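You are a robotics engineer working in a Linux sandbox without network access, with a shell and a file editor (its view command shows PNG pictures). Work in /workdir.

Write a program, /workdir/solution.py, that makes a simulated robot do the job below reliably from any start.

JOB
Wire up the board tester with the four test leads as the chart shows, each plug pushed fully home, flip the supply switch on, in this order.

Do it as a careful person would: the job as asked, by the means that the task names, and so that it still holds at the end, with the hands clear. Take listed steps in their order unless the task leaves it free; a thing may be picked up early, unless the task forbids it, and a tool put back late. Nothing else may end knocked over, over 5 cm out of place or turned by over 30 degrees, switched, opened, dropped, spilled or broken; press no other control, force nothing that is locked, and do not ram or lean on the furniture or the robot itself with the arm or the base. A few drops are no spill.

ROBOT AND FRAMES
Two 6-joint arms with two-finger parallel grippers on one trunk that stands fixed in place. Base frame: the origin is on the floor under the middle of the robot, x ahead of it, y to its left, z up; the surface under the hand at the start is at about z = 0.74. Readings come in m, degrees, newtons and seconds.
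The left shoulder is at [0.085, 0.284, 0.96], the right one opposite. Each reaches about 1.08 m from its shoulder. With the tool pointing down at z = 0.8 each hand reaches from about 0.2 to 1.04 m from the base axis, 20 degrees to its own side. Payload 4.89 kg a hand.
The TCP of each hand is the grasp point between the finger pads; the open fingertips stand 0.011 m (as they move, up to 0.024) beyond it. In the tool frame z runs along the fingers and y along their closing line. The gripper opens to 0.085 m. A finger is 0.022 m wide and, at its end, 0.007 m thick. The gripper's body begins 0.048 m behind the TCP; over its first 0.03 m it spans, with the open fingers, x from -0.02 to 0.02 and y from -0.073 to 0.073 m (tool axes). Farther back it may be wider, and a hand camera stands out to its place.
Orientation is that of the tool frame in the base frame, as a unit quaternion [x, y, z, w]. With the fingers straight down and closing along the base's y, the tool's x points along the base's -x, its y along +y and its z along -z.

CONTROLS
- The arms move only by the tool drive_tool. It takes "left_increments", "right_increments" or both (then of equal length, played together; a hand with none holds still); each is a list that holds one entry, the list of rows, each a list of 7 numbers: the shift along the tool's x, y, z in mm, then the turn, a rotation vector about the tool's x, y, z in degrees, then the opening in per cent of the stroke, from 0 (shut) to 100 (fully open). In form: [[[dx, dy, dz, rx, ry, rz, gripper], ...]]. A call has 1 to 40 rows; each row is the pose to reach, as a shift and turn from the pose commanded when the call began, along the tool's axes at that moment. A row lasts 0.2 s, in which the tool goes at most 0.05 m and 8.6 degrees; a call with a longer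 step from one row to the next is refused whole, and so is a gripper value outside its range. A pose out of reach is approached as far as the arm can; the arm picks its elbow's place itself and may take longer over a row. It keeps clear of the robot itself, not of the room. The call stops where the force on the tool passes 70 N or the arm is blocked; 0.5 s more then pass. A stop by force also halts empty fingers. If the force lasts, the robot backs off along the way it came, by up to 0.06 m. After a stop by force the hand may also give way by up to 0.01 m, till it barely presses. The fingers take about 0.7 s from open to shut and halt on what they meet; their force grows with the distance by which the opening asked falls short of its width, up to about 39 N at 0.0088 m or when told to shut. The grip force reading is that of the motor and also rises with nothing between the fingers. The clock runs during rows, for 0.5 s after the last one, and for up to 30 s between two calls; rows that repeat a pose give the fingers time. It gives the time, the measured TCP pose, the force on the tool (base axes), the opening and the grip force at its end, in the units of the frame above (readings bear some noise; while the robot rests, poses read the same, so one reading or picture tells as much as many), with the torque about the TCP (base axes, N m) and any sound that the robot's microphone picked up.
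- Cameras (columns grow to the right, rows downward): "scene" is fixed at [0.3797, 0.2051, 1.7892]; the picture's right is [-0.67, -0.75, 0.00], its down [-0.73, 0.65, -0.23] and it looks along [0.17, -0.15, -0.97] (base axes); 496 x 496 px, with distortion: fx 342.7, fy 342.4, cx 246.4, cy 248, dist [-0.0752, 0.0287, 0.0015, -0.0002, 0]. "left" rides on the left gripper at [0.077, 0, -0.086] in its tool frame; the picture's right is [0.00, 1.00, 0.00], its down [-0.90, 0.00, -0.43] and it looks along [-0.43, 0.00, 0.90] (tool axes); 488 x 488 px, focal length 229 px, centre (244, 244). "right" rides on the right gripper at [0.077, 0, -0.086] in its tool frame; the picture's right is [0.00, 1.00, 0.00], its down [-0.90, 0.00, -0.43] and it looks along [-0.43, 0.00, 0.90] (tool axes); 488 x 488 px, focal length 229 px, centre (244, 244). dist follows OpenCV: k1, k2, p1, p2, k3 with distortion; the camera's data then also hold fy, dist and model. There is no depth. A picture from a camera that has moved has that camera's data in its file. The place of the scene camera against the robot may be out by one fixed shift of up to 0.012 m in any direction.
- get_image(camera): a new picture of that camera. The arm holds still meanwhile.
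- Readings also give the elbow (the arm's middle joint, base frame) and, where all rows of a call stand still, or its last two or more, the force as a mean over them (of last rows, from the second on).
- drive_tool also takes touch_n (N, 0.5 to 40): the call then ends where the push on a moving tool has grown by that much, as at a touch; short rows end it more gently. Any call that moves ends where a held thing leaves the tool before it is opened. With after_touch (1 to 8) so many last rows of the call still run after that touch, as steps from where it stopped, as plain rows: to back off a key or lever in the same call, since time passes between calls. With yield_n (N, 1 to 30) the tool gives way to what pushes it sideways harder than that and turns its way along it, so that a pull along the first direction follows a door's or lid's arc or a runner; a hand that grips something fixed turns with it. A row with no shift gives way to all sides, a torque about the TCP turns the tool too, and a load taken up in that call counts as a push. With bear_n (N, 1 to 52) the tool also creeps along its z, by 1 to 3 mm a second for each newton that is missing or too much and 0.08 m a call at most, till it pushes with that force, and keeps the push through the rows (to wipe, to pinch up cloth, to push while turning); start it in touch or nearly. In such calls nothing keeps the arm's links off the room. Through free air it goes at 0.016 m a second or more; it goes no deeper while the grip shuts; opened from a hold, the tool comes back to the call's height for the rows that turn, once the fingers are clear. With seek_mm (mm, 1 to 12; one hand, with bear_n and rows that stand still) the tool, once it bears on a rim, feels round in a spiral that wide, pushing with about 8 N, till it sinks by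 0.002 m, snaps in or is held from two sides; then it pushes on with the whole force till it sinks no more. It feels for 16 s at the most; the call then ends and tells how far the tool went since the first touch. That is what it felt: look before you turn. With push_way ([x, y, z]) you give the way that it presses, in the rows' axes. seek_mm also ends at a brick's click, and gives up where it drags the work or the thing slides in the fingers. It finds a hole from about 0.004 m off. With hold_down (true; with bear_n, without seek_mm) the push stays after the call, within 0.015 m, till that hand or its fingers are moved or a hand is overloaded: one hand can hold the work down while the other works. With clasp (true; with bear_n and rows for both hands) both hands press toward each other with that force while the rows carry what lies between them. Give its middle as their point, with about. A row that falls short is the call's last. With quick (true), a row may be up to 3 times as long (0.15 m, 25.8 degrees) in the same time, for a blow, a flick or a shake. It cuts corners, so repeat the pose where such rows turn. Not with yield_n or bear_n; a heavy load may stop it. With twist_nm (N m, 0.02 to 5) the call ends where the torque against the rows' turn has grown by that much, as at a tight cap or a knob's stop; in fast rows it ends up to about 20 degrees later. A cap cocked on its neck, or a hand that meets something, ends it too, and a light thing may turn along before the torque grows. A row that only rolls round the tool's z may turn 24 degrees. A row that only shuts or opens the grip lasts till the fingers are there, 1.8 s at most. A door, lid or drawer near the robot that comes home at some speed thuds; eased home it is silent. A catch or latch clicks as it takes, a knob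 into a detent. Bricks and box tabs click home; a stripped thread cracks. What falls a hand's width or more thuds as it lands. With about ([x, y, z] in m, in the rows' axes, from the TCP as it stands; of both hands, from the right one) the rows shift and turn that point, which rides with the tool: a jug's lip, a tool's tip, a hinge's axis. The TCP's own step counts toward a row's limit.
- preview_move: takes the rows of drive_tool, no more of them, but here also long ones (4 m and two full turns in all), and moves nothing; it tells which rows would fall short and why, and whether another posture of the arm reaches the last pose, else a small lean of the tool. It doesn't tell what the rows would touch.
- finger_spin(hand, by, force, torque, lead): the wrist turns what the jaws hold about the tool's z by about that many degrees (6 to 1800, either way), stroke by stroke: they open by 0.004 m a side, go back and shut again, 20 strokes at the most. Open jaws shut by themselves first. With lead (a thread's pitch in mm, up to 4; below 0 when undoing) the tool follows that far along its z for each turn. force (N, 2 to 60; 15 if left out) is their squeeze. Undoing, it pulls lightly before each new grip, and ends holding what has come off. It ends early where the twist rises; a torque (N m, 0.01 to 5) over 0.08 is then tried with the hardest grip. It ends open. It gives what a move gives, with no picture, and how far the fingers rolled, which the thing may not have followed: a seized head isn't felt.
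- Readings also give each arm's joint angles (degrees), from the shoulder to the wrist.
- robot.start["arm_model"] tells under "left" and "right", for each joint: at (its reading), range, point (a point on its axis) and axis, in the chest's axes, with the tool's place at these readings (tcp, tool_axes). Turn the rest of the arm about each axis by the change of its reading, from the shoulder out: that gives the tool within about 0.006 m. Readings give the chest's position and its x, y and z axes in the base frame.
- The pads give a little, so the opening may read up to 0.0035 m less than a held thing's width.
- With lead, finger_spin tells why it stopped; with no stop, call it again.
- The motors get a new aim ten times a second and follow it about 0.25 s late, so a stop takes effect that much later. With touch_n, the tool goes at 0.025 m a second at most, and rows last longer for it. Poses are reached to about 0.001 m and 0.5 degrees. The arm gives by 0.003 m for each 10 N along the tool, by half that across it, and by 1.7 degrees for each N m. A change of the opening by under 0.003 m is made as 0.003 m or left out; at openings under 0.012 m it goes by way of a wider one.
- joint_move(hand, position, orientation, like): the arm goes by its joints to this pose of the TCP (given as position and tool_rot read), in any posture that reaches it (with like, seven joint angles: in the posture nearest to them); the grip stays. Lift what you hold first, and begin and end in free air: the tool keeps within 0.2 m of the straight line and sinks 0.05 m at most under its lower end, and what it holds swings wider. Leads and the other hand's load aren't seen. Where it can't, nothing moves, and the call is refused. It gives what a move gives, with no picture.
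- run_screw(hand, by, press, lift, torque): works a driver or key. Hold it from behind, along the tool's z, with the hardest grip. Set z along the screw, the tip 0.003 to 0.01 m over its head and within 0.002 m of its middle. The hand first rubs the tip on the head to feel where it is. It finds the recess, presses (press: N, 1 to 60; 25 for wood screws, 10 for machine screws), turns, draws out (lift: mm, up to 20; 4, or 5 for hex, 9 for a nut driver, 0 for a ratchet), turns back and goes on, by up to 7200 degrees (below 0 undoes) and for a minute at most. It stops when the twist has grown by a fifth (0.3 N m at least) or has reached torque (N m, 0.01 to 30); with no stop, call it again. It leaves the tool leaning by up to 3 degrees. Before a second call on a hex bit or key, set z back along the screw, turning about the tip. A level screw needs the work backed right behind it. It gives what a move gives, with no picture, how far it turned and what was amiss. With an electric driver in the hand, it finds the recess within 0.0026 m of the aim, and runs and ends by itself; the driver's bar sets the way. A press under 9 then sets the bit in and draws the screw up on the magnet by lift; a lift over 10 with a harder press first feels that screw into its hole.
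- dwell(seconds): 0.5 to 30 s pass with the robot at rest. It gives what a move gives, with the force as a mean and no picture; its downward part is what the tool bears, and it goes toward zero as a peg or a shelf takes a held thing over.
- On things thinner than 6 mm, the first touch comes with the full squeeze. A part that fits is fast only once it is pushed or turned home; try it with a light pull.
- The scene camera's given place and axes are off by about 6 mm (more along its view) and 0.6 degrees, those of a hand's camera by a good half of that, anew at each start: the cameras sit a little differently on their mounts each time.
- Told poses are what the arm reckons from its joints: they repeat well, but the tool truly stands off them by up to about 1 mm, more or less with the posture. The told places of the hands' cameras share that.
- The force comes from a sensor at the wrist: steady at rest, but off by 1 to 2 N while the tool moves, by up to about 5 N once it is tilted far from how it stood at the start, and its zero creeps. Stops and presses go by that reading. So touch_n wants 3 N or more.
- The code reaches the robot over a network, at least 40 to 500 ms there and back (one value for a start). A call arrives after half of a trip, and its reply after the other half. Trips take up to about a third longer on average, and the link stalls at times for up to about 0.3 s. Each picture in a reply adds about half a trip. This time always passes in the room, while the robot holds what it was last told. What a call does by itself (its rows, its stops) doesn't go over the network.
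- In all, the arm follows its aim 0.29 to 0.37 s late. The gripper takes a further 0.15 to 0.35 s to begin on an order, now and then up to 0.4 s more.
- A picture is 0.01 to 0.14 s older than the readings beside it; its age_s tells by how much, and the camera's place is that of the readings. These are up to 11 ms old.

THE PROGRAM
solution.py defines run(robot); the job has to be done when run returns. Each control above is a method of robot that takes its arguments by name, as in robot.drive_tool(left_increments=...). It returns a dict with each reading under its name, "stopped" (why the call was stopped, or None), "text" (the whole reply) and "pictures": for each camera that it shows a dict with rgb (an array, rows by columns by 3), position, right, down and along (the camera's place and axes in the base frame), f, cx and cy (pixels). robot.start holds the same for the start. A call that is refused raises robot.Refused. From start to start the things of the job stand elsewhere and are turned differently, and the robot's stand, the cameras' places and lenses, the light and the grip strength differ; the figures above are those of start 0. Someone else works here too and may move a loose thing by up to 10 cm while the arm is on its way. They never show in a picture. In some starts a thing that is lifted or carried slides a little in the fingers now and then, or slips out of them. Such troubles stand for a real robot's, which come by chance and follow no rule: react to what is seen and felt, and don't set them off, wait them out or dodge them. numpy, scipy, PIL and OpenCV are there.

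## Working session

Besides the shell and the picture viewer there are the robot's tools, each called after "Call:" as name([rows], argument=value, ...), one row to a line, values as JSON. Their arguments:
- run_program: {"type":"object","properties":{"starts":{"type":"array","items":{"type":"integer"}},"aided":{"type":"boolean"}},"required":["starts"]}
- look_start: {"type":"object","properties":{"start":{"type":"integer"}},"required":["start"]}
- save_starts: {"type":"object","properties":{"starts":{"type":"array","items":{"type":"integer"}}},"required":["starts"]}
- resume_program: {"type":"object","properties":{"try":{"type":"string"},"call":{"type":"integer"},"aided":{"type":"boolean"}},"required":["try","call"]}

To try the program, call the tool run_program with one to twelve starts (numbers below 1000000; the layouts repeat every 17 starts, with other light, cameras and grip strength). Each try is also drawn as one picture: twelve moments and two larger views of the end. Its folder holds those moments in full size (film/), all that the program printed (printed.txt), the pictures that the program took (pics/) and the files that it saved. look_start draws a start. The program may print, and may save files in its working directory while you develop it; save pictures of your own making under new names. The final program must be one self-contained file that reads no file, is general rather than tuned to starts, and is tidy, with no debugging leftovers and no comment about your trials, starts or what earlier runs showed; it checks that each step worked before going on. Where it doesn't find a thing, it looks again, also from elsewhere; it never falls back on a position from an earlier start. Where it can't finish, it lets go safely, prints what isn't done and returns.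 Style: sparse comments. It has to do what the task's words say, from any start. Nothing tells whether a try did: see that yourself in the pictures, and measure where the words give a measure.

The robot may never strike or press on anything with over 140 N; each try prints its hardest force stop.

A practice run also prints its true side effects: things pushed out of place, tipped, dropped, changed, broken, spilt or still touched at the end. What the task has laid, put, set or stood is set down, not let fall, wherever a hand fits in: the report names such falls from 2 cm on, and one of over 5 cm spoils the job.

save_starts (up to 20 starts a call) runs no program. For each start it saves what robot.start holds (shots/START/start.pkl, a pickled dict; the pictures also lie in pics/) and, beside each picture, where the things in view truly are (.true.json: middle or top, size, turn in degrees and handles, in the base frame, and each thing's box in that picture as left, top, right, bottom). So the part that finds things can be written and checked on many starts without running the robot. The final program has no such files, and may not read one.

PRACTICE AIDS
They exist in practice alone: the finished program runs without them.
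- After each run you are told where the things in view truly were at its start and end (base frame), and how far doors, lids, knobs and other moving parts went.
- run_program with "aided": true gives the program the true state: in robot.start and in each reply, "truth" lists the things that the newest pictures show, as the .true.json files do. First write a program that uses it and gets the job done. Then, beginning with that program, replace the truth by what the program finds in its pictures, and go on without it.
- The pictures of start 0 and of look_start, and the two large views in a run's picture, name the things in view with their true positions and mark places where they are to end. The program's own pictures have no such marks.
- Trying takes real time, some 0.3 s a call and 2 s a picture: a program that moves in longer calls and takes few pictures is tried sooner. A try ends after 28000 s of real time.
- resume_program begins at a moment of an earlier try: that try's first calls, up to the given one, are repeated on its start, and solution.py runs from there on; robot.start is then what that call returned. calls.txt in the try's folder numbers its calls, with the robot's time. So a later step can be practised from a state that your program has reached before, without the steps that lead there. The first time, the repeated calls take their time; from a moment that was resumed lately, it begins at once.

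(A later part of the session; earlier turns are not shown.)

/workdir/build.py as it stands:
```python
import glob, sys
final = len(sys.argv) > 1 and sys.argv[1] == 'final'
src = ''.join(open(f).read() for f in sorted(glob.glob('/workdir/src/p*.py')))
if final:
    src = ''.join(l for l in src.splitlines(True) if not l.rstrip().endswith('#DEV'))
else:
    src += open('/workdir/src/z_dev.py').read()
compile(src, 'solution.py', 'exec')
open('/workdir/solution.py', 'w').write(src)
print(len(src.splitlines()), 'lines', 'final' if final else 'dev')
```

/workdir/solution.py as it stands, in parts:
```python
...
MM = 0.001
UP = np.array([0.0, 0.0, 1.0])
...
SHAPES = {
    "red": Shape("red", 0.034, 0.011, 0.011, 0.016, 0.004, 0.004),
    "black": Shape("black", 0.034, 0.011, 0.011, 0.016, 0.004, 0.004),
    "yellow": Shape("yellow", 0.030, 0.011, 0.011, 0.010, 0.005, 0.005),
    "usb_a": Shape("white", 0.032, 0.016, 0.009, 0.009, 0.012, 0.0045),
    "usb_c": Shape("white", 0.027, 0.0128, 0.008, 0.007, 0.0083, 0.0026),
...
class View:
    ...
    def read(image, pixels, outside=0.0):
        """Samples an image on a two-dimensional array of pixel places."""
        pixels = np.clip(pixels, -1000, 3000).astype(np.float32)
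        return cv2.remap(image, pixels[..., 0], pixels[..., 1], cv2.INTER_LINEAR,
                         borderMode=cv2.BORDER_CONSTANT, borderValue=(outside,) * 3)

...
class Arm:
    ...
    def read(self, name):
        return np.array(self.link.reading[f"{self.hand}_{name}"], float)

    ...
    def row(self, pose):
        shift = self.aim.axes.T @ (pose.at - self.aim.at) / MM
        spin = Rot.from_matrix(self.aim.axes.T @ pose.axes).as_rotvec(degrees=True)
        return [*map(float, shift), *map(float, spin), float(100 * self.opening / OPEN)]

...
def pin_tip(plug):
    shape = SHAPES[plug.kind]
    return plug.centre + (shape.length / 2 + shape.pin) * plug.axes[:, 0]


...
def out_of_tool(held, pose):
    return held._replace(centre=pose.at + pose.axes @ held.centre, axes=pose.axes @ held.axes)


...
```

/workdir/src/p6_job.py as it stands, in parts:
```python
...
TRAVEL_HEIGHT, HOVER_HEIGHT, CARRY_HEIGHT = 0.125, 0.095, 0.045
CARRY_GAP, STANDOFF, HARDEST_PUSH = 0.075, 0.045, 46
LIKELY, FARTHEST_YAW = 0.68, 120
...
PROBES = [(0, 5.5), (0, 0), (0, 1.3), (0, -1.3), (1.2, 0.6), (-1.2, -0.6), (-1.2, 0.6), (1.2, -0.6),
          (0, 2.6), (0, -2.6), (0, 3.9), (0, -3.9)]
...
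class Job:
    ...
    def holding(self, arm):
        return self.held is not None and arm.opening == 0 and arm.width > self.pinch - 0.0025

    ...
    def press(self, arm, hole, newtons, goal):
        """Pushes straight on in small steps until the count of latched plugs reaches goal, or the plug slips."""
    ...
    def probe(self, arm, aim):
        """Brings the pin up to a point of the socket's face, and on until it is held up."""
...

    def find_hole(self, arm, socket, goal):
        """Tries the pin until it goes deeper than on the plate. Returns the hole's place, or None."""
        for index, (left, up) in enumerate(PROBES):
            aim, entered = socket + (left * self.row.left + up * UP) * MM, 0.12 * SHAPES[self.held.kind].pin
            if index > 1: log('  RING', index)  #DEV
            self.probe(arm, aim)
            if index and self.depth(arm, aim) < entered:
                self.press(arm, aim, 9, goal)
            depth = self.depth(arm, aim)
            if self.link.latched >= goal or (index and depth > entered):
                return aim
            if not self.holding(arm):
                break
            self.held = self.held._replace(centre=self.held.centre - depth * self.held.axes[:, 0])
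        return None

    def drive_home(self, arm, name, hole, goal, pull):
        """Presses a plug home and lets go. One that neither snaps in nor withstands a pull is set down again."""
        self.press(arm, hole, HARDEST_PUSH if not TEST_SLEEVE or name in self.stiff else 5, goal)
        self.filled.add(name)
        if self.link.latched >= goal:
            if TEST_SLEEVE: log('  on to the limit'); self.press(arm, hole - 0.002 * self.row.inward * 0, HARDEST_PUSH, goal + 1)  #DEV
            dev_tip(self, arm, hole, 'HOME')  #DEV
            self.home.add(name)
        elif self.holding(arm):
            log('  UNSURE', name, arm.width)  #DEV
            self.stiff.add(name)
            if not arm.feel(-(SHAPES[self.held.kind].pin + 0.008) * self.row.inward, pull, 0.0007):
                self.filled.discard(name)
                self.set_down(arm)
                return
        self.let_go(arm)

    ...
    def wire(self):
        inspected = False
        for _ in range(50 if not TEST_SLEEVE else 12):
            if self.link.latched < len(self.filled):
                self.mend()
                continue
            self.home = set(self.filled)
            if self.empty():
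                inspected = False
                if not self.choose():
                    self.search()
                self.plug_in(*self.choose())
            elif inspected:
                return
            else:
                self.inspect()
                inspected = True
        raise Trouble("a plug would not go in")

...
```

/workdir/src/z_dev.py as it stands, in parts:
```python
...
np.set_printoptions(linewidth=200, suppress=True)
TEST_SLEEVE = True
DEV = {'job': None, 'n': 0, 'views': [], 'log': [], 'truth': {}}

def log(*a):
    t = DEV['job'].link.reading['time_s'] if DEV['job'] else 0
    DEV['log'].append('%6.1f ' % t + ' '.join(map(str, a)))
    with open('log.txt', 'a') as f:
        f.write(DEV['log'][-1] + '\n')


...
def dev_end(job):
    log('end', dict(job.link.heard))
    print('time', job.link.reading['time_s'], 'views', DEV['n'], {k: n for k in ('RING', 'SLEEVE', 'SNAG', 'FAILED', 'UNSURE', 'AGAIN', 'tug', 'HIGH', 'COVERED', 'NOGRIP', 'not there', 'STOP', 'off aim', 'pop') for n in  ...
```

Call:
run_program(starts=[1,5], aided=true)

```text
start 1: the program ran to its end; ended at 579 s after 315 calls; force stops 0; side effects: none; picture: runs/009_start1/film.png
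truly, at the start (base frame, m): black test lead middle [0.649, 0.363, 0.742]; black test plug middle [0.782, 0.395, 0.745], turned -98.0 degrees; black test plug middle [0.768, 0.296, 0.745], turned -98.0 degrees; red test lead middle [0.686, 0.054, 0.744]; red test plug middle [0.771, 0.162, 0.745], turned -58.0 degrees; red test plug middle [0.821, 0.076, 0.745], turned -57.0 degrees; white test lead middle [0.62, -0.062, 0.744]; white test plug middle [0.744, -0.056, 0.744], turned -122.0 degrees; white test plug middle [0.722, -0.156, 0.744], turned -103.0 degrees; yellow test lead middle [0.694, -0.167, 0.742]; yellow test plug middle [0.823, -0.132, 0.745], turned -97.0 degrees; yellow test plug middle [0.812, -0.232, 0.745], turned -99.0 degrees; supply switch middle [0.936, 0.297, 0.817], slid to 0.0 (shut 0.0, open 0.014)
truly, at the end (base frame, m): black test lead middle [0.696, 0.137, 0.748]; black test plug middle [0.76, 0.28, 0.745], turned -55.0 degrees; black test plug middle [0.853, 0.067, 0.774], turned -90.0 degrees; red test lead middle [0.733, 0.154, 0.753]; red test plug middle [0.853, 0.232, 0.774], turned -90.0 degrees; red test plug middle [0.853, 0.115, 0.774], turned -90.0 degrees; white test lead middle [0.711, 0.015, 0.746]; white test plug middle [0.829, -0.022, 0.745], turned -110.0 degrees; white test plug middle [0.717, -0.144, 0.745], turned -164.0 degrees; yellow test lead middle [0.694, -0.167, 0.742]; yellow test plug middle [0.823, -0.132, 0.745], turned -97.0 degrees; yellow test plug middle [0.812, -0.232, 0.745], turned -99.0 degrees; supply switch middle [0.936, 0.297, 0.817], slid to 0.0 (shut 0.0, open 0.014)
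truly, parts that move: supply switch slides from 0 (shut) to 14 (open) mm: 0 at the start, 0 to 0 on the way, 0 at the end
Stopped: a plug would not go in
time 579.0 views 49 {'RING': 7, 'FAILED': 1, 'UNSURE': 5, 'AGAIN': 1, 'HIGH': 1, 'not there': 1, 'off aim': 2}
Not done: plug in supply -, plug in tester data, plug in reader data, plug in reader 12 V, plug in block 12 V, switch on

start 5: the program ran to its end; ended at 715 s after 337 calls; force stops 0; side effects: none; picture: runs/009_start5/film.png
truly, at the start (base frame, m): black test lead middle [0.53, 0.28, 0.742]; black test plug middle [0.666, 0.297, 0.745], turned -104.0 degrees; black test plug middle [0.641, 0.2, 0.745], turned -104.0 degrees; red test lead middle [0.484, 0.041, 0.742]; red test plug middle [0.571, 0.147, 0.745], turned -61.0 degrees; red test plug middle [0.619, 0.059, 0.745], turned -61.0 degrees; white test lead middle [0.479, -0.11, 0.742]; white test plug middle [0.557, -0.002, 0.744], turned -58.0 degrees; white test plug middle [0.61, -0.087, 0.744], turned -58.0 degrees; yellow test lead middle [0.427, -0.31, 0.742]; yellow test plug middle [0.521, -0.215, 0.745], turned -67.0 degrees; yellow test plug middle [0.561, -0.306, 0.745], turned -67.0 degrees; supply switch middle [0.786, 0.247, 0.817], slid to 0.0 (shut 0.0, open 0.014)
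truly, at the end (base frame, m): black test lead middle [0.584, 0.124, 0.757]; black test plug middle [0.703, 0.23, 0.774], turned -90.0 degrees; black test plug middle [0.703, 0.017, 0.774], turned -90.0 degrees; red test lead middle [0.579, 0.118, 0.754]; red test plug middle [0.703, 0.182, 0.774], turned -90.0 degrees; red test plug middle [0.703, 0.065, 0.774], turned -90.0 degrees; white test lead middle [0.58, -0.118, 0.755]; white test plug middle [0.701, -0.058, 0.774], turned -90.0 degrees; white test plug middle [0.7, -0.187, 0.774], turned -90.0 degrees; yellow test lead middle [0.427, -0.31, 0.742]; yellow test plug middle [0.521, -0.215, 0.745], turned -67.0 degrees; yellow test plug middle [0.561, -0.306, 0.745], turned -67.0 degrees; reject tray middle [0.656, 0.6, 0.751], turned -90.0 degrees
truly, parts that move: supply switch slides from 0 (shut) to 14 (open) mm: 0 at the start, 0 to 0 on the way, 0 at the end
Stopped: a plug would not go in
time 714.7 views 49 {'UNSURE': 6, 'off aim': 3}
Not done: plug in reader 12 V, plug in block 12 V, switch on
```

```bash
cd /workdir; awk '/usb_c/{p=1} /black/{p=0} p' runs/009_start1/log.txt | grep -v 'down' | cut -c1-120; echo; awk '/usb_c/{p=1} p' runs/009_start5/log.txt | grep -v 'down\|off centre\|slid' | cut -c1-120 | head -70
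```

```text
 344.5 plug tester data right usb_c [0.703 0.081 0.744] -16 q 1.0
 350.4     off aim right [-2.3  2.1  0.8] [-0.5 -0.6  0.1]
 350.4   not there
 350.4 plug tester data right usb_c [0.796 0.097 0.744] 5 q 0.94
 353.0   view 34 plug [796.   98.1 743.6] 3 q 0.95 cost 1.32 in tool [-4.7 -0.  22.8] lean 8 open 23 HIGH  tried 0
 359.8   shut 0.0132 39.0 [0.1 0.7 2.5]
 370.3   slid 0.84 0.84
 370.3   off centre -0.07 0.76
 370.3   socket seen [-0.  -0.9 -0.4] 0.85 table 740.4
 375.6   probe    [-1.8 -0.6 -0.4] [ 0.  -0.6 -0.2] [-0.5 -0.1 -0.5] 0.0128 
 379.5   probe    [ 0.4 -0.   0. ] [ 0.   0.1 -0.2] [-1.2 -0.2  0. ] 0.0128 
 380.4    step    [ 0.5 -0.   0.1] [ 0.  -0.2 -0.2] [-7.2  0.3  0.8] 0.0128 
 381.2    step    [ 1.2  0.2 -0.3] [-0.  -0.5 -0.3] [-11.6  -0.2   2. ] 0.0128 
 383.1    step    [ 1.2  0.3 -0.2] [ 0.1 -0.7 -0.6] [-6.6  0.3  0.6] 0.0128 
 384.2   UNSURE tester data 0.0128
 404.0     off aim right [1.2 0.1 1.9] [ 0.1 -0.5  0.3]

 547.3 plug tester data right usb_c [ 0.558 -0.001  0.744] 31 q 1.0
 551.8   view 41 plug [558.3  -1.8 744. ] 37 q 1.0 cost 0.00 in tool [-4.5  0.  19.6] lean 0 open 23   tried 0
 561.8   shut 0.0127 29.6 [-0.1 -0.5  0.3]
 571.1   socket seen [ 0.   0.3 -0.6] 0.98 table 739.9
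 577.8   probe    [ 0.   0.2 -0.6] [ 0.2 -0.4  0.2] [-1.8 -0.7 -0.2] 0.0127 
 581.6   probe    [-1.   0.3  0.1] [ 0.2 -0.2  0.2] [ 0.1 -0.6  3. ] 0.0127 
 582.8    step    [-0.3  0.6  0. ] [ 0.2 -0.3  0.2] [-2.3 -0.2  3.7] 0.0127 
 583.9    step    [1.2 0.4 0.1] [ 0.2 -0.4  0.2] [-5.2  0.4  4.3] 0.0127 
 585.0    step    [2.2 0.3 0.1] [ 0.3 -0.1  0.3] [-6.4  0.5  1.9] 0.0127 
 586.2    step    [3.3 0.1 0. ] [-0.3 -0.5  0.2] [-10.   -1.4   4. ] 0.0127 
 588.6    step    [3.3 0.1 0.1] [-0.2 -0.9  0.5] [-5.1 -0.7  3.4] 0.0127 
 589.9   UNSURE tester data 0.0127
 604.0 plug tester data right usb_c [ 0.606 -0.057  0.744] 0 q 1.0
 607.4   view 44 plug [606.6 -57.2 744. ] -2 q 0.98 cost 1.59 in tool [-26.    0.   19.7] lean 0 open 23   tried 0
 617.9   shut 0.0065 28.0 [-0.1 -0.2  0.2]
 624.7   socket seen [ 0.   0.2 -0.4] 0.98 table 739.8
 631.3   probe    [-0.2  0.1 -0.7] [-0.2  0.   0.3] [-0.7  0.1  0.3] 0.0065 
 635.6   probe    [ 0.6  0.4 -0.4] [-0.2  0.   0.3] [ 2.2  0.7 -0.6] 0.0061 
 636.8    step    [ 0.7  0.3 -0.3] [-0.2 -0.1  0.3] [-4.9  0.1  1.1] 0.0061 
 638.0    step    [ 1.2  0.6 -0.6] [-0.2 -0.3  0.3] [-7.6  0.1  1.3] 0.0061 
 639.2    step    [ 3.9  0.3 -0.8] [-0.2 -0.3  0.3] [-8.3  0.9  1.1] 0.0061 
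 640.3     heard: snap
 640.3    step    [ 4.5  0.3 -0.9] [ 0.  -0.2  0.3] [-8.7  1.1 -0.4] 0.0061 
 641.7   on to the limit
 642.8    step    [ 4.6  0.4 -0.9] [ 0.  -0.3  0.3] [-4.4 -0.4  1.5] 0.0061 
 644.0    step    [ 4.6  0.5 -1.9] [ 0.  -0.6  0.6] [-8.1 -0.3  1.2] 0.0061 
 645.1    step    [ 5.4  0.6 -2.1] [ 0.2 -0.9  0.7] [-11.    2.    1.1] 0.0061 
 646.2    step    [ 5.4  0.8 -2.1] [ 0.3 -0.8  0.3] [-16.8   0.7   2.4] 0.0061 
 647.5    step    [ 5.4  0.5 -2.2] [-0.2 -0.8  0.2] [-20.    0.6   1.3] 0.0061 
 648.6    step    [ 6.4  0.6 -2.5] [-0.1 -0.8  0.5] [-26.    0.2   1.7] 0.0065 
 649.8    step    [ 7.7  0.8 -1.8] [ 0.2 -0.4  0.3] [-28.1  -0.2   2.3] 0.0068 
 650.9    step    [ 7.8  0.8 -1.7] [ 0.2 -0.7  0.3] [-31.9  -0.8   2.3] 0.0068 
 652.0    step    [ 7.9  0.8 -2. ] [ 0.2 -1.   0.3] [-38.1   0.5   2.8] 0.0068 
 653.2    step    [ 8.   0.7 -1.9] [-0.1 -0.9  0.2] [-41.5   0.2   1.6] 0.0068 
 654.3    step    [ 8.   0.7 -1.8] [ 0.  -0.8  0.3] [-49.5  -1.1   3. ] 0.0068 
 656.2   HOME     [ 7.9  0.7 -1.7] [ 0.2 -0.6  0.5] [4.2 0.9 0. ] 0.0068 
 659.1 plug reader data right usb_a [ 0.609 -0.187  0.744] -16 q 1.0
 663.5   view 47 plug [ 608.9 -187.5  744.5] -16 q 1.0 cost 1.41 in tool [-28.5  -0.   19. ] lean 0 open 26   tried 0
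 673.6   shut 0.0061 27.8 [0.5 0.1 0.8]
 680.3   socket seen [ 0.   0.6 -0.3] 0.86 table 739.6
 687.0   probe    [-0.1 -0.2 -0.8] [ 0.  -0.2  0.3] [-0.8  0.3 -0.3] 0.0061 
 691.8   probe    [ 2.4  0.1 -0.9] [ 0.  -0.2  0.3] [-0.5  0.4 -0.4] 0.0061 
 693.0    step    [ 2.4  0.1 -1. ] [-0.1 -0.3  0.2] [-4.8 -0.2  1.2] 0.0061 
 694.1    step    [ 3.3  0.  -1. ] [ 0.2 -0.6  0.3] [-8.3  0.9  0.2] 0.0061 
 695.2    step    [ 4.   0.6 -1.9] [ 0.  -0.6  0.3] [-12.1  -0.2   0.2] 0.0061 
 696.4    step    [ 6.3  0.5 -2.1] [ 0.3 -0.6  0.3] [-10.6   0.5  -0.6] 0.0061 
 697.6     heard: snap
 697.6    step    [ 8.8  0.1 -1.1] [-0.2 -0.2  0.3] [-9.5 -0.2 -1.5] 0.0061 
 698.9   on to the limit
 700.1    step    [ 8.9  0.1 -0.9] [-0.2 -0.2  0.3] [-4.7 -0.4  1. ] 0.0061 
 701.2    step    [ 8.8  0.2 -1.7] [-0.1 -1.   0.5] [-13.2  -1.3   1.8] 0.0061 
 702.7    step    [ 8.8  0.1 -2.1] [-0.1 -1.   0.5] [-16.8  -1.4   1.9] 0.0061 
 703.8    step    [ 8.8  0.1 -2.1] [ 0.  -0.9  0.3] [-22.8  -0.5   2.8] 0.0061 
 704.9    step    [ 9.6  0.  -2.6] [ 0.  -1.2  0.3] [-27.1  -1.9   3.6] 0.0065 
 706.1    step    [11.1 -0.2 -2.4] [-0.4 -0.8  0.2] [-28.4  -2.3   2.1] 0.0065 
 707.7   HOME     [11.  -0.2 -2.3] [-0.4 -1.   0.5] [-0.3 -0.4  0.2] 0.0065 
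 714.7 end {'heard': 6, 'snap': 6}
```

```bash
cd /workdir; awk '$1>384' runs/009_start1/log.txt | grep -v 'down\|step' | cut -c1-130; grep -n 'RING\|AGAIN\|FAILED' runs/009_start1/log.txt | head -3
```

```text
 384.2   UNSURE tester data 0.0128
 404.0     off aim right [1.2 0.1 1.9] [ 0.1 -0.5  0.3]
 404.0 plug tester - left black [0.758 0.068 0.745] -20 q 0.99
 410.5   view 38 plug [751.7  55.5 745.1] -20 q 0.97 cost 2.69 in tool [-29.5  -0.   19.4] lean 0 open 17   tried 0
 419.1   shut 0.0064 36.8 [-0.7  0.3  1. ]
 425.0   slid -0.23 0.74
 425.0   off centre 0.7 0.61
 425.0   socket seen [0.  0.1 0.2] 0.84 table 740.4
 431.0   probe    [ 1.1  0.7 -0.8] [ 0.1 -0.1  0.1] [-0.5  0.7 -0.2] 0.0024 
 431.0   FAILED tester - 0.0024
 432.3 plug tester - left black [0.834 0.068 0.779] 0 q 0.97
 437.4   view 42 plug [833.3  70.7 745.1] -4 q 0.94 cost 2.38 in tool [-29.5  -0.   19.2] lean 0 open 21   tried 1
 446.2   shut 0.0064 38.1 [-0.5 -0.4  1.4]
 454.7   slid -0.09 0.77
 454.7   off centre 0.68 0.72
 454.7   socket seen [0.  0.1 0.2] 0.84 table 740.4
 460.7   probe    [ 1.   0.5 -1.3] [ 0.1 -0.1 -0.1] [-0.5  0.  -0.2] 0.0064 
 464.6   probe    [ 0.1  0.4 -1.3] [ 0.  -0.4 -0.1] [-0.4  0.3 -0.5] 0.0064 
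 467.4   RING 2
 471.1   probe    [ 0.   0.1 -1.4] [-0.2 -0.4  0.2] [ 0.3  0.1 -0.3] 0.0064 
 473.9   RING 3
 477.6   probe    [ 0.1  0.3 -0.9] [ 0.  -0.3  0.1] [-0.1  0.5 -0.1] 0.0064 
 480.4   RING 4
 484.1   probe    [ 0.2  0.1 -1. ] [-0.2 -0.1  0. ] [-0.2  0.7  0. ] 0.0064 
 486.9   RING 5
 490.5   probe    [ 0.2  0.9 -0.5] [ 0.4  0.2 -0. ] [0.1 0.  0.3] 0.0064 
 493.3   RING 6
 496.9   probe    [ 0.4  0.5 -0.5] [ 0.4 -0.4  0. ] [-0.5  0.7 -0.3] 0.0064 
 499.7   RING 7
 503.4   probe    [ 0.2  0.6 -0.5] [ 0.2 -0.1 -0. ] [-0.6 -0.2  0.2] 0.006 
 506.1   RING 8
 509.8   probe    [3.7 0.7 0.5] [ 0.1  0.2 -0. ] [0.  0.6 0. ] 0.0 
 513.5   seated? tester - 45 -4.5 0.35
 513.5 AGAIN tester - None
 521.7   shut 0.0 30.0 [-0.3  0.3  0.3]
 523.2 plug tester - left black [0.824 0.067 0.774] 0 q 1.0
 528.0   view 47 plug [831.4  64.1 745.1] -7 q 0.96 cost 0.00 in tool [-5.   0.  19.2] lean 0 open 21   tried 2
 536.7   shut 0.0108 38.2 [-0.3  0.6  2. ]
 545.1   slid -0.22 0.86
 545.1   off centre -0.08 0.75
 545.1   socket seen [-0.  -0.2  0.2] 0.83 table 740.4
 550.9   probe    [ 0.3  0.2 -0.9] [ 0.1 -0.2 -0.2] [-0.1  0.5  0. ] 0.0108 
 555.9   probe    [ 5.5 -0.1 -0.7] [ 0.1 -0.2 -0.2] [-0.4  0.2 -0.4] 0.0108 
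 561.9     heard: snap
 562.9   on to the limit
 572.1   HOME     [18.2 -0.1 -1.6] [ 0.  -1.  -0.2] [-0.6  0.4  0.3] 0.0108 
 579.0 end {'heard': 3, 'snap': 3}
136: 431.0   FAILED tester - 0.0024
148: 467.4   RING 2
152: 473.9   RING 3
```

```bash
cd /workdir; python3 - <<'E'
p='src/p6_job.py'; s=open(p).read()
s=s.replace("HARDEST_PUSH if not TEST_SLEEVE or name in self.stiff else 5","HARDEST_PUSH")
s=s.replace("50 if not TEST_SLEEVE else 12","50")
s=''.join(l for l in s.splitlines(True) if 'TEST_SLEEVE' not in l)
a=s.index('    def find_hole'); b=s.index('    def drive_home')
s=s[:a]+'''    def find_hole(self, arm, socket, goal):
        """Tries the pin until it goes deeper than on the plate. Returns the hole's place, or None."""
        inward, entered, bias = self.row.inward, 0.12 * SHAPES[self.held.kind].pin, np.zeros(3)
        for index, (left, up) in enumerate(PROBES):
            aim = socket + (left * self.row.left + up * UP) * MM - bias
            if index > 1: log('  RING', index)  #DEV
            self.probe(arm, aim)
            if index and self.depth(arm, aim) < entered:
                self.press(arm, aim, 9, goal)
            depth = self.depth(arm, aim)
            if self.link.latched >= goal or (index and depth > entered and self.holding(arm)):
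                return aim + bias
            if not self.holding(arm):
                break
            self.held = self.held._replace(centre=self.held.centre - depth * self.held.axes[:, 0])
            bias = 0.7 * (pin_tip(out_of_tool(self.held, arm.pose)) - aim)
        return None

'''+s[b:]
s=s.replace("        inward, entered, bias = self.row.inward, 0.12 * SHAPES[self.held.kind].pin, np.zeros(3)\n","        entered, bias = 0.12 * SHAPES[self.held.kind].pin, np.zeros(3)\n")
open(p,'w').write(s)
p='src/z_dev.py'; s=open(p).read()
s=s.replace("TEST_SLEEVE = True\n","").replace("'SLEEVE', ","")
open(p,'w').write(s)
E
python3 build.py; grep -c TEST_ solution.py
```

```text
1518 lines dev
0
```

Call:
run_program(starts=[21,22,26,27,31,33,17,18,20,24,25,30])

```text
start 21: the program ran to its end; ended at 433 s after 227 calls; force stops 0; side effects: none; picture: runs/010_start21/film.png
truly, at the start (base frame, m): black test lead middle [0.574, 0.374, 0.742]; black test plug middle [0.71, 0.378, 0.745], turned -110.0 degrees; black test plug middle [0.676, 0.284, 0.745], turned -110.0 degrees; red test lead middle [0.661, 0.215, 0.742]; red test plug middle [0.796, 0.19, 0.745], turned -122.0 degrees; red test plug middle [0.743, 0.106, 0.745], turned -122.0 degrees; white test lead middle [0.609, -0.068, 0.742]; white test plug middle [0.739, -0.039, 0.744], turned -99.0 degrees; white test plug middle [0.722, -0.137, 0.744], turned -99.0 degrees; yellow test lead middle [0.588, -0.258, 0.742]; yellow test plug middle [0.72, -0.232, 0.745], turned -101.0 degrees; yellow test plug middle [0.701, -0.33, 0.745], turned -101.0 degrees; supply switch middle [0.886, 0.297, 0.817], slid to 0.0 (shut 0.0, open 0.014)
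truly, at the end (base frame, m): black test lead middle [0.684, 0.175, 0.757]; black test plug middle [0.803, 0.28, 0.774], turned -90.0 degrees; black test plug middle [0.803, 0.067, 0.774], turned -90.0 degrees; red test lead middle [0.678, 0.169, 0.754]; red test plug middle [0.802, 0.232, 0.774], turned -90.0 degrees; red test plug middle [0.803, 0.115, 0.774], turned -90.0 degrees; white test lead middle [0.679, -0.067, 0.756]; white test plug middle [0.801, -0.008, 0.774], turned -90.0 degrees; white test plug middle [0.799, -0.137, 0.774], turned -90.0 degrees; yellow test lead middle [0.68, -0.274, 0.755]; yellow test plug middle [0.801, -0.213, 0.774], turned -90.0 degrees; yellow test plug middle [0.801, -0.345, 0.774], turned -90.0 degrees; supply switch middle [0.886, 0.283, 0.817], slid to 0.014 (shut 0.0, open 0.014)
truly, parts that move: supply switch slides from 0 (shut) to 14 (open) mm: 0 at the start, 0 to 14 on the way, 14 at the end
time 432.6 views 47 {'off aim': 2}
All leads are in and the supply is on.

start 22: the program ran to its end; ended at 468 s after 252 calls; force stops 0; side effects: none; picture: runs/010_start22/film.png
truly, at the start (base frame, m): black test lead middle [0.53, 0.28, 0.742]; black test plug middle [0.666, 0.297, 0.745], turned -104.0 degrees; black test plug middle [0.641, 0.2, 0.745], turned -104.0 degrees; red test lead middle [0.484, 0.041, 0.742]; red test plug middle [0.571, 0.147, 0.745], turned -61.0 degrees; red test plug middle [0.619, 0.059, 0.745], turned -61.0 degrees; white test lead middle [0.479, -0.11, 0.742]; white test plug middle [0.557, -0.002, 0.744], turned -58.0 degrees; white test plug middle [0.61, -0.087, 0.744], turned -58.0 degrees; yellow test lead middle [0.427, -0.31,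 0.742]; yellow test plug middle [0.521, -0.215, 0.745], turned -67.0 degrees; yellow test plug middle [0.561, -0.306, 0.745], turned -67.0 degrees; supply switch middle [0.786, 0.247, 0.817], slid to 0.0 (shut 0.0, open 0.014); reject tray middle [0.656, 0.6, 0.751], turned -90.0 degrees
truly, at the end (base frame, m): black test lead middle [0.584, 0.124, 0.757]; black test plug middle [0.702, 0.23, 0.774], turned -90.0 degrees; black test plug middle [0.703, 0.017, 0.774], turned -90.0 degrees; red test lead middle [0.578, 0.113, 0.754]; red test plug middle [0.702, 0.182, 0.774], turned -90.0 degrees; red test plug middle [0.703, 0.065, 0.774], turned -90.0 degrees; white test lead middle [0.58, -0.126, 0.755]; white test plug middle [0.701, -0.058, 0.774], turned -90.0 degrees; white test plug middle [0.7, -0.187, 0.774], turned -90.0 degrees; yellow test lead middle [0.58, -0.324, 0.755]; yellow test plug middle [0.702, -0.263, 0.774], turned -90.0 degrees; yellow test plug middle [0.701, -0.395, 0.774], turned -90.0 degrees; supply switch middle [0.786, 0.233, 0.817], slid to 0.014 (shut 0.0, open 0.014); reject tray middle [0.656, 0.6, 0.751], turned -90.0 degrees
truly, parts that move: supply switch slides from 0 (shut) to 14 (open) mm: 0 at the start, 0 to 14 on the way, 14 at the end
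time 468.0 views 47 {'RING': 4, 'off aim': 6}
All leads are in and the supply is on.

start 26: the program ran to its end; ended at 442 s after 228 calls; force stops 0; side effects: none; picture: runs/010_start26/film.png
truly, at the start (base frame, m): black test lead middle [0.524, 0.341, 0.742]; black test plug middle [0.63, 0.427, 0.745], turned -73.0 degrees; black test plug middle [0.66, 0.331, 0.745], turned -73.0 degrees; red test lead middle [0.463, 0.186, 0.742]; red test plug middle [0.587, 0.243, 0.745], turned -87.0 degrees; red test plug middle [0.593, 0.144, 0.745], turned -87.0 degrees; white test lead middle [0.534, 0.011, 0.742]; white test plug middle [0.666, 0.021, 0.744], turned -107.0 degrees; white test plug middle [0.636, -0.074, 0.744], turned -107.0 degrees; yellow test lead middle [0.486, -0.259, 0.742]; yellow test plug middle [0.617, -0.231, 0.745], turned -100.0 degrees; yellow test plug middle [0.6, -0.329, 0.745], turned -100.0 degrees; supply switch middle [0.786, 0.297, 0.817], slid to 0.0 (shut 0.0, open 0.014)
truly, at the end (base frame, m): black test lead middle [0.623, 0.134, 0.767]; black test plug middle [0.702, 0.28, 0.774], turned -90.0 degrees; black test plug middle [0.702, 0.067, 0.774], turned -90.0 degrees; red test lead middle [0.577, 0.168, 0.755]; red test plug middle [0.702, 0.232, 0.774], turned -90.0 degrees; red test plug middle [0.703, 0.115, 0.774], turned -90.0 degrees; white test lead middle [0.58, -0.067, 0.756]; white test plug middle [0.701, -0.008, 0.774], turned -91.0 degrees; white test plug middle [0.7, -0.137, 0.774], turned -90.0 degrees; yellow test lead middle [0.58, -0.275, 0.755]; yellow test plug middle [0.701, -0.213, 0.774], turned -90.0 degrees; yellow test plug middle [0.702, -0.345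, 0.774], turned -90.0 degrees; supply switch middle [0.786, 0.283, 0.817], slid to 0.014 (shut 0.0, open 0.014); reject tray middle [0.656, 0.65, 0.751], turned -90.0 degrees
truly, parts that move: supply switch slides from 0 (shut) to 14 (open) mm: 0 at the start, 0 to 14 on the way, 14 at the end
time 442.1 views 46 {'off aim': 2}
All leads are in and the supply is on.

start 27: the program ran to its end; ended at 434 s after 232 calls; force stops 0; side effects: none; picture: runs/010_start27/film.png
truly, at the start (base frame, m): black test lead middle [0.533, 0.352, 0.742]; black test plug middle [0.667, 0.327, 0.745], turned -122.0 degrees; black test plug middle [0.614, 0.242, 0.745], turned -122.0 degrees; red test lead middle [0.469, 0.141, 0.742]; red test plug middle [0.599, 0.183, 0.745], turned -93.0 degrees; red test plug middle [0.593, 0.083, 0.745], turned -93.0 degrees; white test lead middle [0.525, -0.197, 0.742]; white test plug middle [0.629, -0.114, 0.744], turned -73.0 degrees; white test plug middle [0.657, -0.21, 0.744], turned -73.0 degrees; yellow test lead middle [0.52, -0.366, 0.742]; yellow test plug middle [0.625, -0.283, 0.745], turned -74.0 degrees; yellow test plug middle [0.653, -0.379, 0.745], turned -74.0 degrees; supply switch middle [0.786, 0.247, 0.817], slid to 0.0 (shut 0.0, open 0.014)
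truly, at the end (base frame, m): black test lead middle [0.584, 0.123, 0.757]; black test plug middle [0.703, 0.23, 0.774], turned -90.0 degrees; black test plug middle [0.703, 0.017, 0.774], turned -90.0 degrees; red test lead middle [0.578, 0.134, 0.754]; red test plug middle [0.703, 0.182, 0.774], turned -90.0 degrees; red test plug middle [0.703, 0.065, 0.774], turned -90.0 degrees; white test lead middle [0.58, -0.118, 0.756]; white test plug middle [0.701, -0.058, 0.774], turned -90.0 degrees; white test plug middle [0.7, -0.187, 0.774], turned -90.0 degrees; yellow test lead middle [0.58, -0.325, 0.755]; yellow test plug middle [0.702, -0.263, 0.774], turned -90.0 degrees; yellow test plug middle [0.701, -0.395, 0.774], turned -90.0 degrees; supply switch middle [0.786, 0.233, 0.817], slid to 0.014 (shut 0.0, open 0.014); reject tray middle [0.656, 0.6, 0.751], turned -90.0 degrees
truly, parts that move: supply switch slides from 0 (shut) to 14 (open) mm: 0 at the start, 0 to 14 on the way, 14 at the end
time 433.9 views 47 {'off aim': 1}
All leads are in and the supply is on.

start 31: the program ran to its end; ended at 460 s after 238 calls; force stops 0; side effects: none; picture: runs/010_start31/film.png
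truly, at the start (base frame, m): black test lead middle [0.512, 0.16, 0.742]; black test plug middle [0.609, 0.255, 0.745], turned -67.0 degrees; black test plug middle [0.648, 0.163, 0.745], turned -67.0 degrees; red test lead middle [0.489, -0.004, 0.742]; red test plug middle [0.567, 0.108, 0.745], turned -56.0 degrees; red test plug middle [0.623, 0.025, 0.745], turned -56.0 degrees; white test lead middle [0.547, -0.185, 0.742]; white test plug middle [0.676, -0.151, 0.744], turned -97.0 degrees; white test plug middle [0.663, -0.25, 0.744], turned -97.0 degrees; yellow test lead middle [0.396, -0.318, 0.739]; yellow test plug middle [0.513, -0.253, 0.745], turned -83.0 degrees; yellow test plug middle [0.525, -0.352, 0.745], turned -83.0 degrees; supply switch middle [0.786, 0.197, 0.817], slid to 0.0 (shut 0.0, open 0.014)
truly, at the end (base frame, m): black test lead middle [0.584, 0.074, 0.757]; black test plug middle [0.703, 0.18, 0.774], turned -90.0 degrees; black test plug middle [0.703, -0.033, 0.774], turned -90.0 degrees; red test lead middle [0.578, 0.064, 0.754]; red test plug middle [0.703, 0.132, 0.774], turned -90.0 degrees; red test plug middle [0.702, 0.015, 0.774], turned -90.0 degrees; white test lead middle [0.58, -0.176, 0.756]; white test plug middle [0.701, -0.108, 0.774], turned -90.0 degrees; white test plug middle [0.7, -0.237, 0.774], turned -91.0 degrees; yellow test lead middle [0.58, -0.374, 0.756]; yellow test plug middle [0.701, -0.313, 0.774], turned -90.0 degrees; yellow test plug middle [0.701, -0.445, 0.774], turned -90.0 degrees; supply switch middle [0.786, 0.183, 0.817], slid to 0.014 (shut 0.0, open 0.014); reject tray middle [0.656, 0.55, 0.751], turned -90.0 degrees
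truly, parts that move: supply switch slides from 0 (shut) to 14 (open) mm: 0 at the start, 0 to 14 on the way, 14 at the end
time 460.1 views 48 {'not there': 1, 'off aim': 5}
All leads are in and the supply is on.

start 33: the program ran to its end; ended at 451 s after 229 calls; force stops 0; side effects: none; picture: runs/010_start33/film.png
truly, at the start (base frame, m): black test lead middle [0.473, 0.262, 0.742]; black test plug middle [0.601, 0.309, 0.745], turned -91.0 degrees; black test plug middle [0.598, 0.209, 0.745], turned -91.0 degrees; red test lead middle [0.552, 0.122, 0.742]; red test plug middle [0.675, 0.182, 0.745], turned -85.0 degrees; red test plug middle [0.683, 0.082, 0.745], turned -85.0 degrees; white test lead middle [0.493, -0.006, 0.742]; white test plug middle [0.624, -0.031, 0.744], turned -122.0 degrees; white test plug middle [0.57, -0.115, 0.744], turned -122.0 degrees; yellow test lead middle [0.547, -0.257, 0.742]; yellow test plug middle [0.678, -0.229, 0.745], turned -100.0 degrees; yellow test plug middle [0.661, -0.328, 0.745], turned -100.0 degrees; supply switch middle [0.786, 0.297, 0.817], slid to 0.0 (shut 0.0, open 0.014)
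truly, at the end (base frame, m): black test lead middle [0.584, 0.177, 0.756]; black test plug middle [0.702, 0.28, 0.774], turned -90.0 degrees; black test plug middle [0.701, 0.067, 0.774], turned -90.0 degrees; red test lead middle [0.578, 0.169, 0.755]; red test plug middle [0.703, 0.232, 0.774], turned -90.0 degrees; red test plug middle [0.703, 0.115, 0.774], turned -90.0 degrees; white test lead middle [0.58, -0.067, 0.755]; white test plug middle [0.701, -0.008, 0.774], turned -90.0 degrees; white test plug middle [0.7, -0.137, 0.774], turned -90.0 degrees; yellow test lead middle [0.579, -0.275, 0.755]; yellow test plug middle [0.7, -0.213, 0.774], turned -90.0 degrees; yellow test plug middle [0.701, -0.345, 0.774], turned -90.0 degrees; supply switch middle [0.786, 0.283, 0.817], slid to 0.014 (shut 0.0, open 0.014); reject tray middle [0.656, 0.65, 0.751], turned -90.0 degrees
truly, parts that move: supply switch slides from 0 (shut) to 14 (open) mm: 0 at the start, 0 to 14 on the way, 14 at the end
time 450.8 views 46 {'off aim': 2}
All leads are in and the supply is on.

start 17: the program ran to its end; ended at 508 s after 236 calls; force stops 0; side effects: none; picture: runs/010_start17/film.png
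truly, at the start (base frame, m): black test lead middle [0.48, 0.366, 0.742]; black test plug middle [0.616, 0.357, 0.745], turned -116.0 degrees; black test plug middle [0.573, 0.266, 0.745], turned -116.0 degrees; red test lead middle [0.549, 0.055, 0.743]; red test plug middle [0.621, 0.171, 0.745], turned -54.0 degrees; red test plug middle [0.681, 0.091, 0.745], turned -53.0 degrees; white test lead middle [0.516, 0.02, 0.743]; white test plug middle [0.65, 0.011, 0.745], turned -113.0 degrees; white test plug middle [0.605, -0.078, 0.744], turned -116.0 degrees; yellow test lead middle [0.385, -0.225, 0.737]; yellow test plug middle [0.512, -0.187, 0.745], turned -95.0 degrees; yellow test plug middle [0.503, -0.286, 0.745], turned -95.0 degrees; supply switch middle [0.786, 0.297, 0.817], slid to 0.0 (shut 0.0, open 0.014); reject tray middle [0.656, 0.65, 0.751], turned -90.0 degrees
truly, at the end (base frame, m): black test lead middle [0.584, 0.173, 0.756]; black test plug middle [0.702, 0.28, 0.774], turned -90.0 degrees; black test plug middle [0.703, 0.067, 0.774], turned -90.0 degrees; red test lead middle [0.59, 0.135, 0.755]; red test plug middle [0.703, 0.232, 0.774], turned -90.0 degrees; red test plug middle [0.703, 0.115, 0.774], turned -90.0 degrees; white test lead middle [0.597, -0.024, 0.757]; white test plug middle [0.701, -0.008, 0.774], turned -91.0 degrees; white test plug middle [0.7, -0.137, 0.774], turned -90.0 degrees; yellow test lead middle [0.58, -0.274, 0.756]; yellow test plug middle [0.702, -0.213, 0.774], turned -90.0 degrees; yellow test plug middle [0.702, -0.345, 0.774], turned -90.0 degrees; supply switch middle [0.786, 0.283, 0.817], slid to 0.014 (shut 0.0, open 0.014)
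truly, parts that move: supply switch slides from 0 (shut) to 14 (open) mm: 0 at the start, 0 to 14 on the way, 14 at the end
time 507.7 views 48 {}
All leads are in and the supply is on.

start 18: the program ran to its end; ended at 459 s after 242 calls; force stops 0; side effects: none; picture: runs/010_start18/film.png
truly, at the start (base frame, m): black test lead middle [0.649, 0.363, 0.742]; black test plug middle [0.782, 0.395, 0.745], turned -98.0 degrees; black test plug middle [0.768, 0.296, 0.745], turned -98.0 degrees; red test lead middle [0.686, 0.054, 0.744]; red test plug middle [0.771, 0.162, 0.745], turned -58.0 degrees; red test plug middle [0.821, 0.076, 0.745], turned -57.0 degrees; white test lead middle [0.62, -0.062, 0.744]; white test plug middle [0.744, -0.056, 0.744], turned -122.0 degrees; white test plug middle [0.722, -0.156, 0.744], turned -103.0 degrees; yellow test lead middle [0.694, -0.167, 0.742]; yellow test plug middle [0.823, -0.132, 0.745], turned -97.0 degrees; yellow test plug middle [0.812, -0.232, 0.745], turned -99.0 degrees; supply switch middle [0.936, 0.297, 0.817], slid to 0.0 (shut 0.0, open 0.014)
truly, at the end (base frame, m): black test lead middle [0.734, 0.172, 0.756]; black test plug middle [0.853, 0.28, 0.774], turned -90.0 degrees; black test plug middle [0.852, 0.067, 0.774], turned -90.0 degrees; red test lead middle [0.743, 0.131, 0.754]; red test plug middle [0.853, 0.232, 0.774], turned -90.0 degrees; red test plug middle [0.852, 0.115, 0.774], turned -90.0 degrees; white test lead middle [0.745, -0.029, 0.757]; white test plug middle [0.851, -0.007, 0.774], turned -92.0 degrees; white test plug middle [0.85, -0.137, 0.775], turned -90.0 degrees; yellow test lead middle [0.731, -0.271, 0.754];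 yellow test plug middle [0.852, -0.213, 0.774], turned -90.0 degrees; yellow test plug middle [0.851, -0.345, 0.774], turned -90.0 degrees; supply switch middle [0.936, 0.283, 0.817], slid to 0.014 (shut 0.0, open 0.014)
truly, parts that move: supply switch slides from 0 (shut) to 14 (open) mm: 0 at the start, 0 to 14 on the way, 14 at the end
time 458.6 views 49 {'HIGH': 2, 'not there': 2, 'off aim': 5}
All leads are in and the supply is on.

start 20: the program ran to its end; ended at 411 s after 232 calls; force stops 0; side effects: none; picture: runs/010_start20/film.png
truly, at the start (base frame, m): black test lead middle [0.491, 0.309, 0.742]; black test plug middle [0.616, 0.364, 0.745], turned -88.0 degrees; black test plug middle [0.62, 0.264, 0.745], turned -88.0 degrees; red test lead middle [0.554, 0.155, 0.742]; red test plug middle [0.689, 0.131, 0.745], turned -122.0 degrees; red test plug middle [0.636, 0.046, 0.745], turned -122.0 degrees; white test lead middle [0.476, -0.148, 0.742]; white test plug middle [0.581, -0.066, 0.744], turned -74.0 degrees; white test plug middle [0.608, -0.162, 0.744], turned -74.0 degrees; yellow test lead middle [0.461, -0.318, 0.742]; yellow test plug middle [0.575, -0.248, 0.745], turned -80.0 degrees; yellow test plug middle [0.592, -0.347, 0.745], turned -80.0 degrees; supply switch middle [0.786, 0.247, 0.817], slid to 0.0 (shut 0.0, open 0.014)
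truly, at the end (base frame, m): black test lead middle [0.584, 0.121, 0.757]; black test plug middle [0.702, 0.23, 0.774], turned -89.0 degrees; black test plug middle [0.702, 0.017, 0.774], turned -90.0 degrees; red test lead middle [0.578, 0.124, 0.754]; red test plug middle [0.702, 0.182, 0.774], turned -90.0 degrees; red test plug middle [0.702, 0.065, 0.774], turned -90.0 degrees; white test lead middle [0.58, -0.118, 0.756]; white test plug middle [0.701, -0.058, 0.774], turned -90.0 degrees; white test plug middle [0.7, -0.187, 0.774], turned -90.0 degrees; yellow test lead middle [0.579, -0.325, 0.755]; yellow test plug middle [0.701, -0.263, 0.774], turned -90.0 degrees; yellow test plug middle [0.701, -0.395, 0.774], turned -90.0 degrees; supply switch middle [0.786, 0.233, 0.817], slid to 0.014 (shut 0.0, open 0.014)
truly, parts that move: supply switch slides from 0 (shut) to 14 (open) mm: 0 at the start, 0 to 14 on the way, 14 at the end
time 411.3 views 47 {'off aim': 4}
All leads are in and the supply is on.

start 24: the program ran to its end; ended at 481 s after 259 calls; force stops 0; side effects: none; picture: runs/010_start24/film.png
truly, at the start (base frame, m): black test lead middle [0.588, 0.249, 0.742]; black test plug middle [0.721, 0.28, 0.745], turned -98.0 degrees; black test plug middle [0.707, 0.181, 0.745], turned -98.0 degrees; red test lead middle [0.63, 0.055, 0.742]; red test plug middle [0.744, 0.131, 0.745], turned -78.0 degrees; red test plug middle [0.765, 0.033, 0.745], turned -78.0 degrees; white test lead middle [0.645, -0.125, 0.742]; white test plug middle [0.735, -0.027, 0.744], turned -64.0 degrees; white test plug middle [0.778, -0.117, 0.744], turned -64.0 degrees; yellow test lead middle [0.641, -0.335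, 0.742]; yellow test plug middle [0.727, -0.233, 0.745], turned -62.0 degrees; yellow test plug middle [0.774, -0.321, 0.745], turned -62.0 degrees; supply switch middle [0.886, 0.247, 0.817], slid to 0.0 (shut 0.0, open 0.014)
truly, at the end (base frame, m): black test lead middle [0.684, 0.125, 0.757]; black test plug middle [0.803, 0.23, 0.774], turned -90.0 degrees; black test plug middle [0.803, 0.017, 0.774], turned -90.0 degrees; red test lead middle [0.679, 0.113, 0.754]; red test plug middle [0.803, 0.182, 0.774], turned -90.0 degrees; red test plug middle [0.803, 0.065, 0.774], turned -90.0 degrees; white test lead middle [0.68, -0.127, 0.756]; white test plug middle [0.801, -0.058, 0.774], turned -90.0 degrees; white test plug middle [0.8, -0.187, 0.774], turned -90.0 degrees; yellow test lead middle [0.679, -0.325, 0.755]; yellow test plug middle [0.8, -0.263, 0.774], turned -90.0 degrees; yellow test plug middle [0.802, -0.395, 0.774], turned -90.0 degrees; supply switch middle [0.886, 0.233, 0.817], slid to 0.014 (shut 0.0, open 0.014)
truly, parts that move: supply switch slides from 0 (shut) to 14 (open) mm: 0 at the start, 0 to 14 on the way, 14 at the end
time 481.3 views 49 {'FAILED': 1, 'off aim': 6}
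All leads are in and the supply is on.

start 25: the program ran to its end; ended at 428 s after 236 calls; force stops 0; side effects: none; picture: runs/010_start25/film.png
truly, at the start (base frame, m): black test lead middle [0.53, 0.251, 0.742]; black test plug middle [0.638, 0.335, 0.745], turned -74.0 degrees; black test plug middle [0.666, 0.239, 0.745], turned -74.0 degrees; red test lead middle [0.489, 0.073, 0.743]; red test plug middle [0.607, 0.143, 0.745], turned -81.0 degrees; red test plug middle [0.622, 0.038, 0.745], turned -84.0 degrees; white test lead middle [0.442, -0.025, 0.743]; white test plug middle [0.561, -0.013, 0.744], turned -112.0 degrees; white test plug middle [0.558, -0.11, 0.744], turned -108.0 degrees; yellow test lead middle [0.458, -0.366, 0.742]; yellow test plug middle [0.56, -0.278, 0.745], turned -71.0 degrees; yellow test plug middle [0.592, -0.373, 0.745], turned -71.0 degrees; supply switch middle [0.786, 0.247, 0.817], slid to 0.0 (shut 0.0, open 0.014); reject tray middle [0.656, 0.6, 0.751], turned -90.0 degrees
truly, at the end (base frame, m): black test lead middle [0.597, 0.093, 0.755]; black test plug middle [0.703, 0.23, 0.774], turned -90.0 degrees; black test plug middle [0.703, 0.017, 0.774], turned -90.0 degrees; red test lead middle [0.596, 0.077, 0.755]; red test plug middle [0.702, 0.182, 0.774], turned -90.0 degrees; red test plug middle [0.703, 0.065, 0.774], turned -90.0 degrees; white test lead middle [0.592, -0.084, 0.756]; white test plug middle [0.701, -0.058, 0.775], turned -90.0 degrees; white test plug middle [0.7, -0.187, 0.774], turned -90.0 degrees; yellow test lead middle [0.58, -0.325, 0.755]; yellow test plug middle [0.702, -0.263, 0.774], turned -90.0 degrees; yellow test plug middle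 [0.701, -0.395, 0.774], turned -90.0 degrees; supply switch middle [0.786, 0.233, 0.817], slid to 0.014 (shut 0.0, open 0.014); reject tray middle [0.656, 0.6, 0.751], turned -90.0 degrees
truly, parts that move: supply switch slides from 0 (shut) to 14 (open) mm: 0 at the start, 0 to 14 on the way, 14 at the end
time 427.7 views 48 {'not there': 1, 'off aim': 3}
All leads are in and the supply is on.

start 30: the program ran to its end; ended at 488 s after 253 calls; force stops 0; side effects: none; picture: runs/010_start30/film.png
truly, at the start (base frame, m): black test lead middle [0.593, 0.265, 0.742]; black test plug middle [0.711, 0.333, 0.745], turned -82.0 degrees; black test plug middle [0.726, 0.234, 0.745], turned -82.0 degrees; red test lead middle [0.67, 0.146, 0.742]; red test plug middle [0.796, 0.199, 0.745], turned -88.0 degrees; red test plug middle [0.799, 0.099, 0.745], turned -88.0 degrees; white test lead middle [0.593, 0.035, 0.742]; white test plug middle [0.726, 0.03, 0.744], turned -114.0 degrees; white test plug middle [0.685, -0.061, 0.744], turned -114.0 degrees; yellow test lead middle [0.651, -0.334, 0.742]; yellow test plug middle [0.73, -0.226, 0.745], turned -58.0 degrees; yellow test plug middle [0.783, -0.311, 0.745], turned -58.0 degrees; supply switch middle [0.936, 0.297, 0.817], slid to 0.0 (shut 0.0, open 0.014)
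truly, at the end (base frame, m): black test lead middle [0.734, 0.173, 0.757]; black test plug middle [0.852, 0.28, 0.774], turned -90.0 degrees; black test plug middle [0.853, 0.067, 0.774], turned -90.0 degrees; red test lead middle [0.729, 0.17, 0.754]; red test plug middle [0.853, 0.232, 0.774], turned -90.0 degrees; red test plug middle [0.853, 0.115, 0.774], turned -90.0 degrees; white test lead middle [0.73, -0.067, 0.755]; white test plug middle [0.851, -0.008, 0.774], turned -90.0 degrees; white test plug middle [0.85, -0.137, 0.774], turned -90.0 degrees; yellow test lead middle [0.73, -0.284, 0.755]; yellow test plug middle [0.851, -0.213, 0.774], turned -90.0 degrees; yellow test plug middle [0.852, -0.345, 0.774], turned -90.0 degrees; supply switch middle [0.936, 0.283, 0.817], slid to 0.014 (shut 0.0, open 0.014)
truly, parts that move: supply switch slides from 0 (shut) to 14 (open) mm: 0 at the start, 0 to 14 on the way, 14 at the end
time 487.6 views 50 {'tug': 1, 'COVERED': 2, 'not there': 1, 'off aim': 9}
All leads are in and the supply is on.
```

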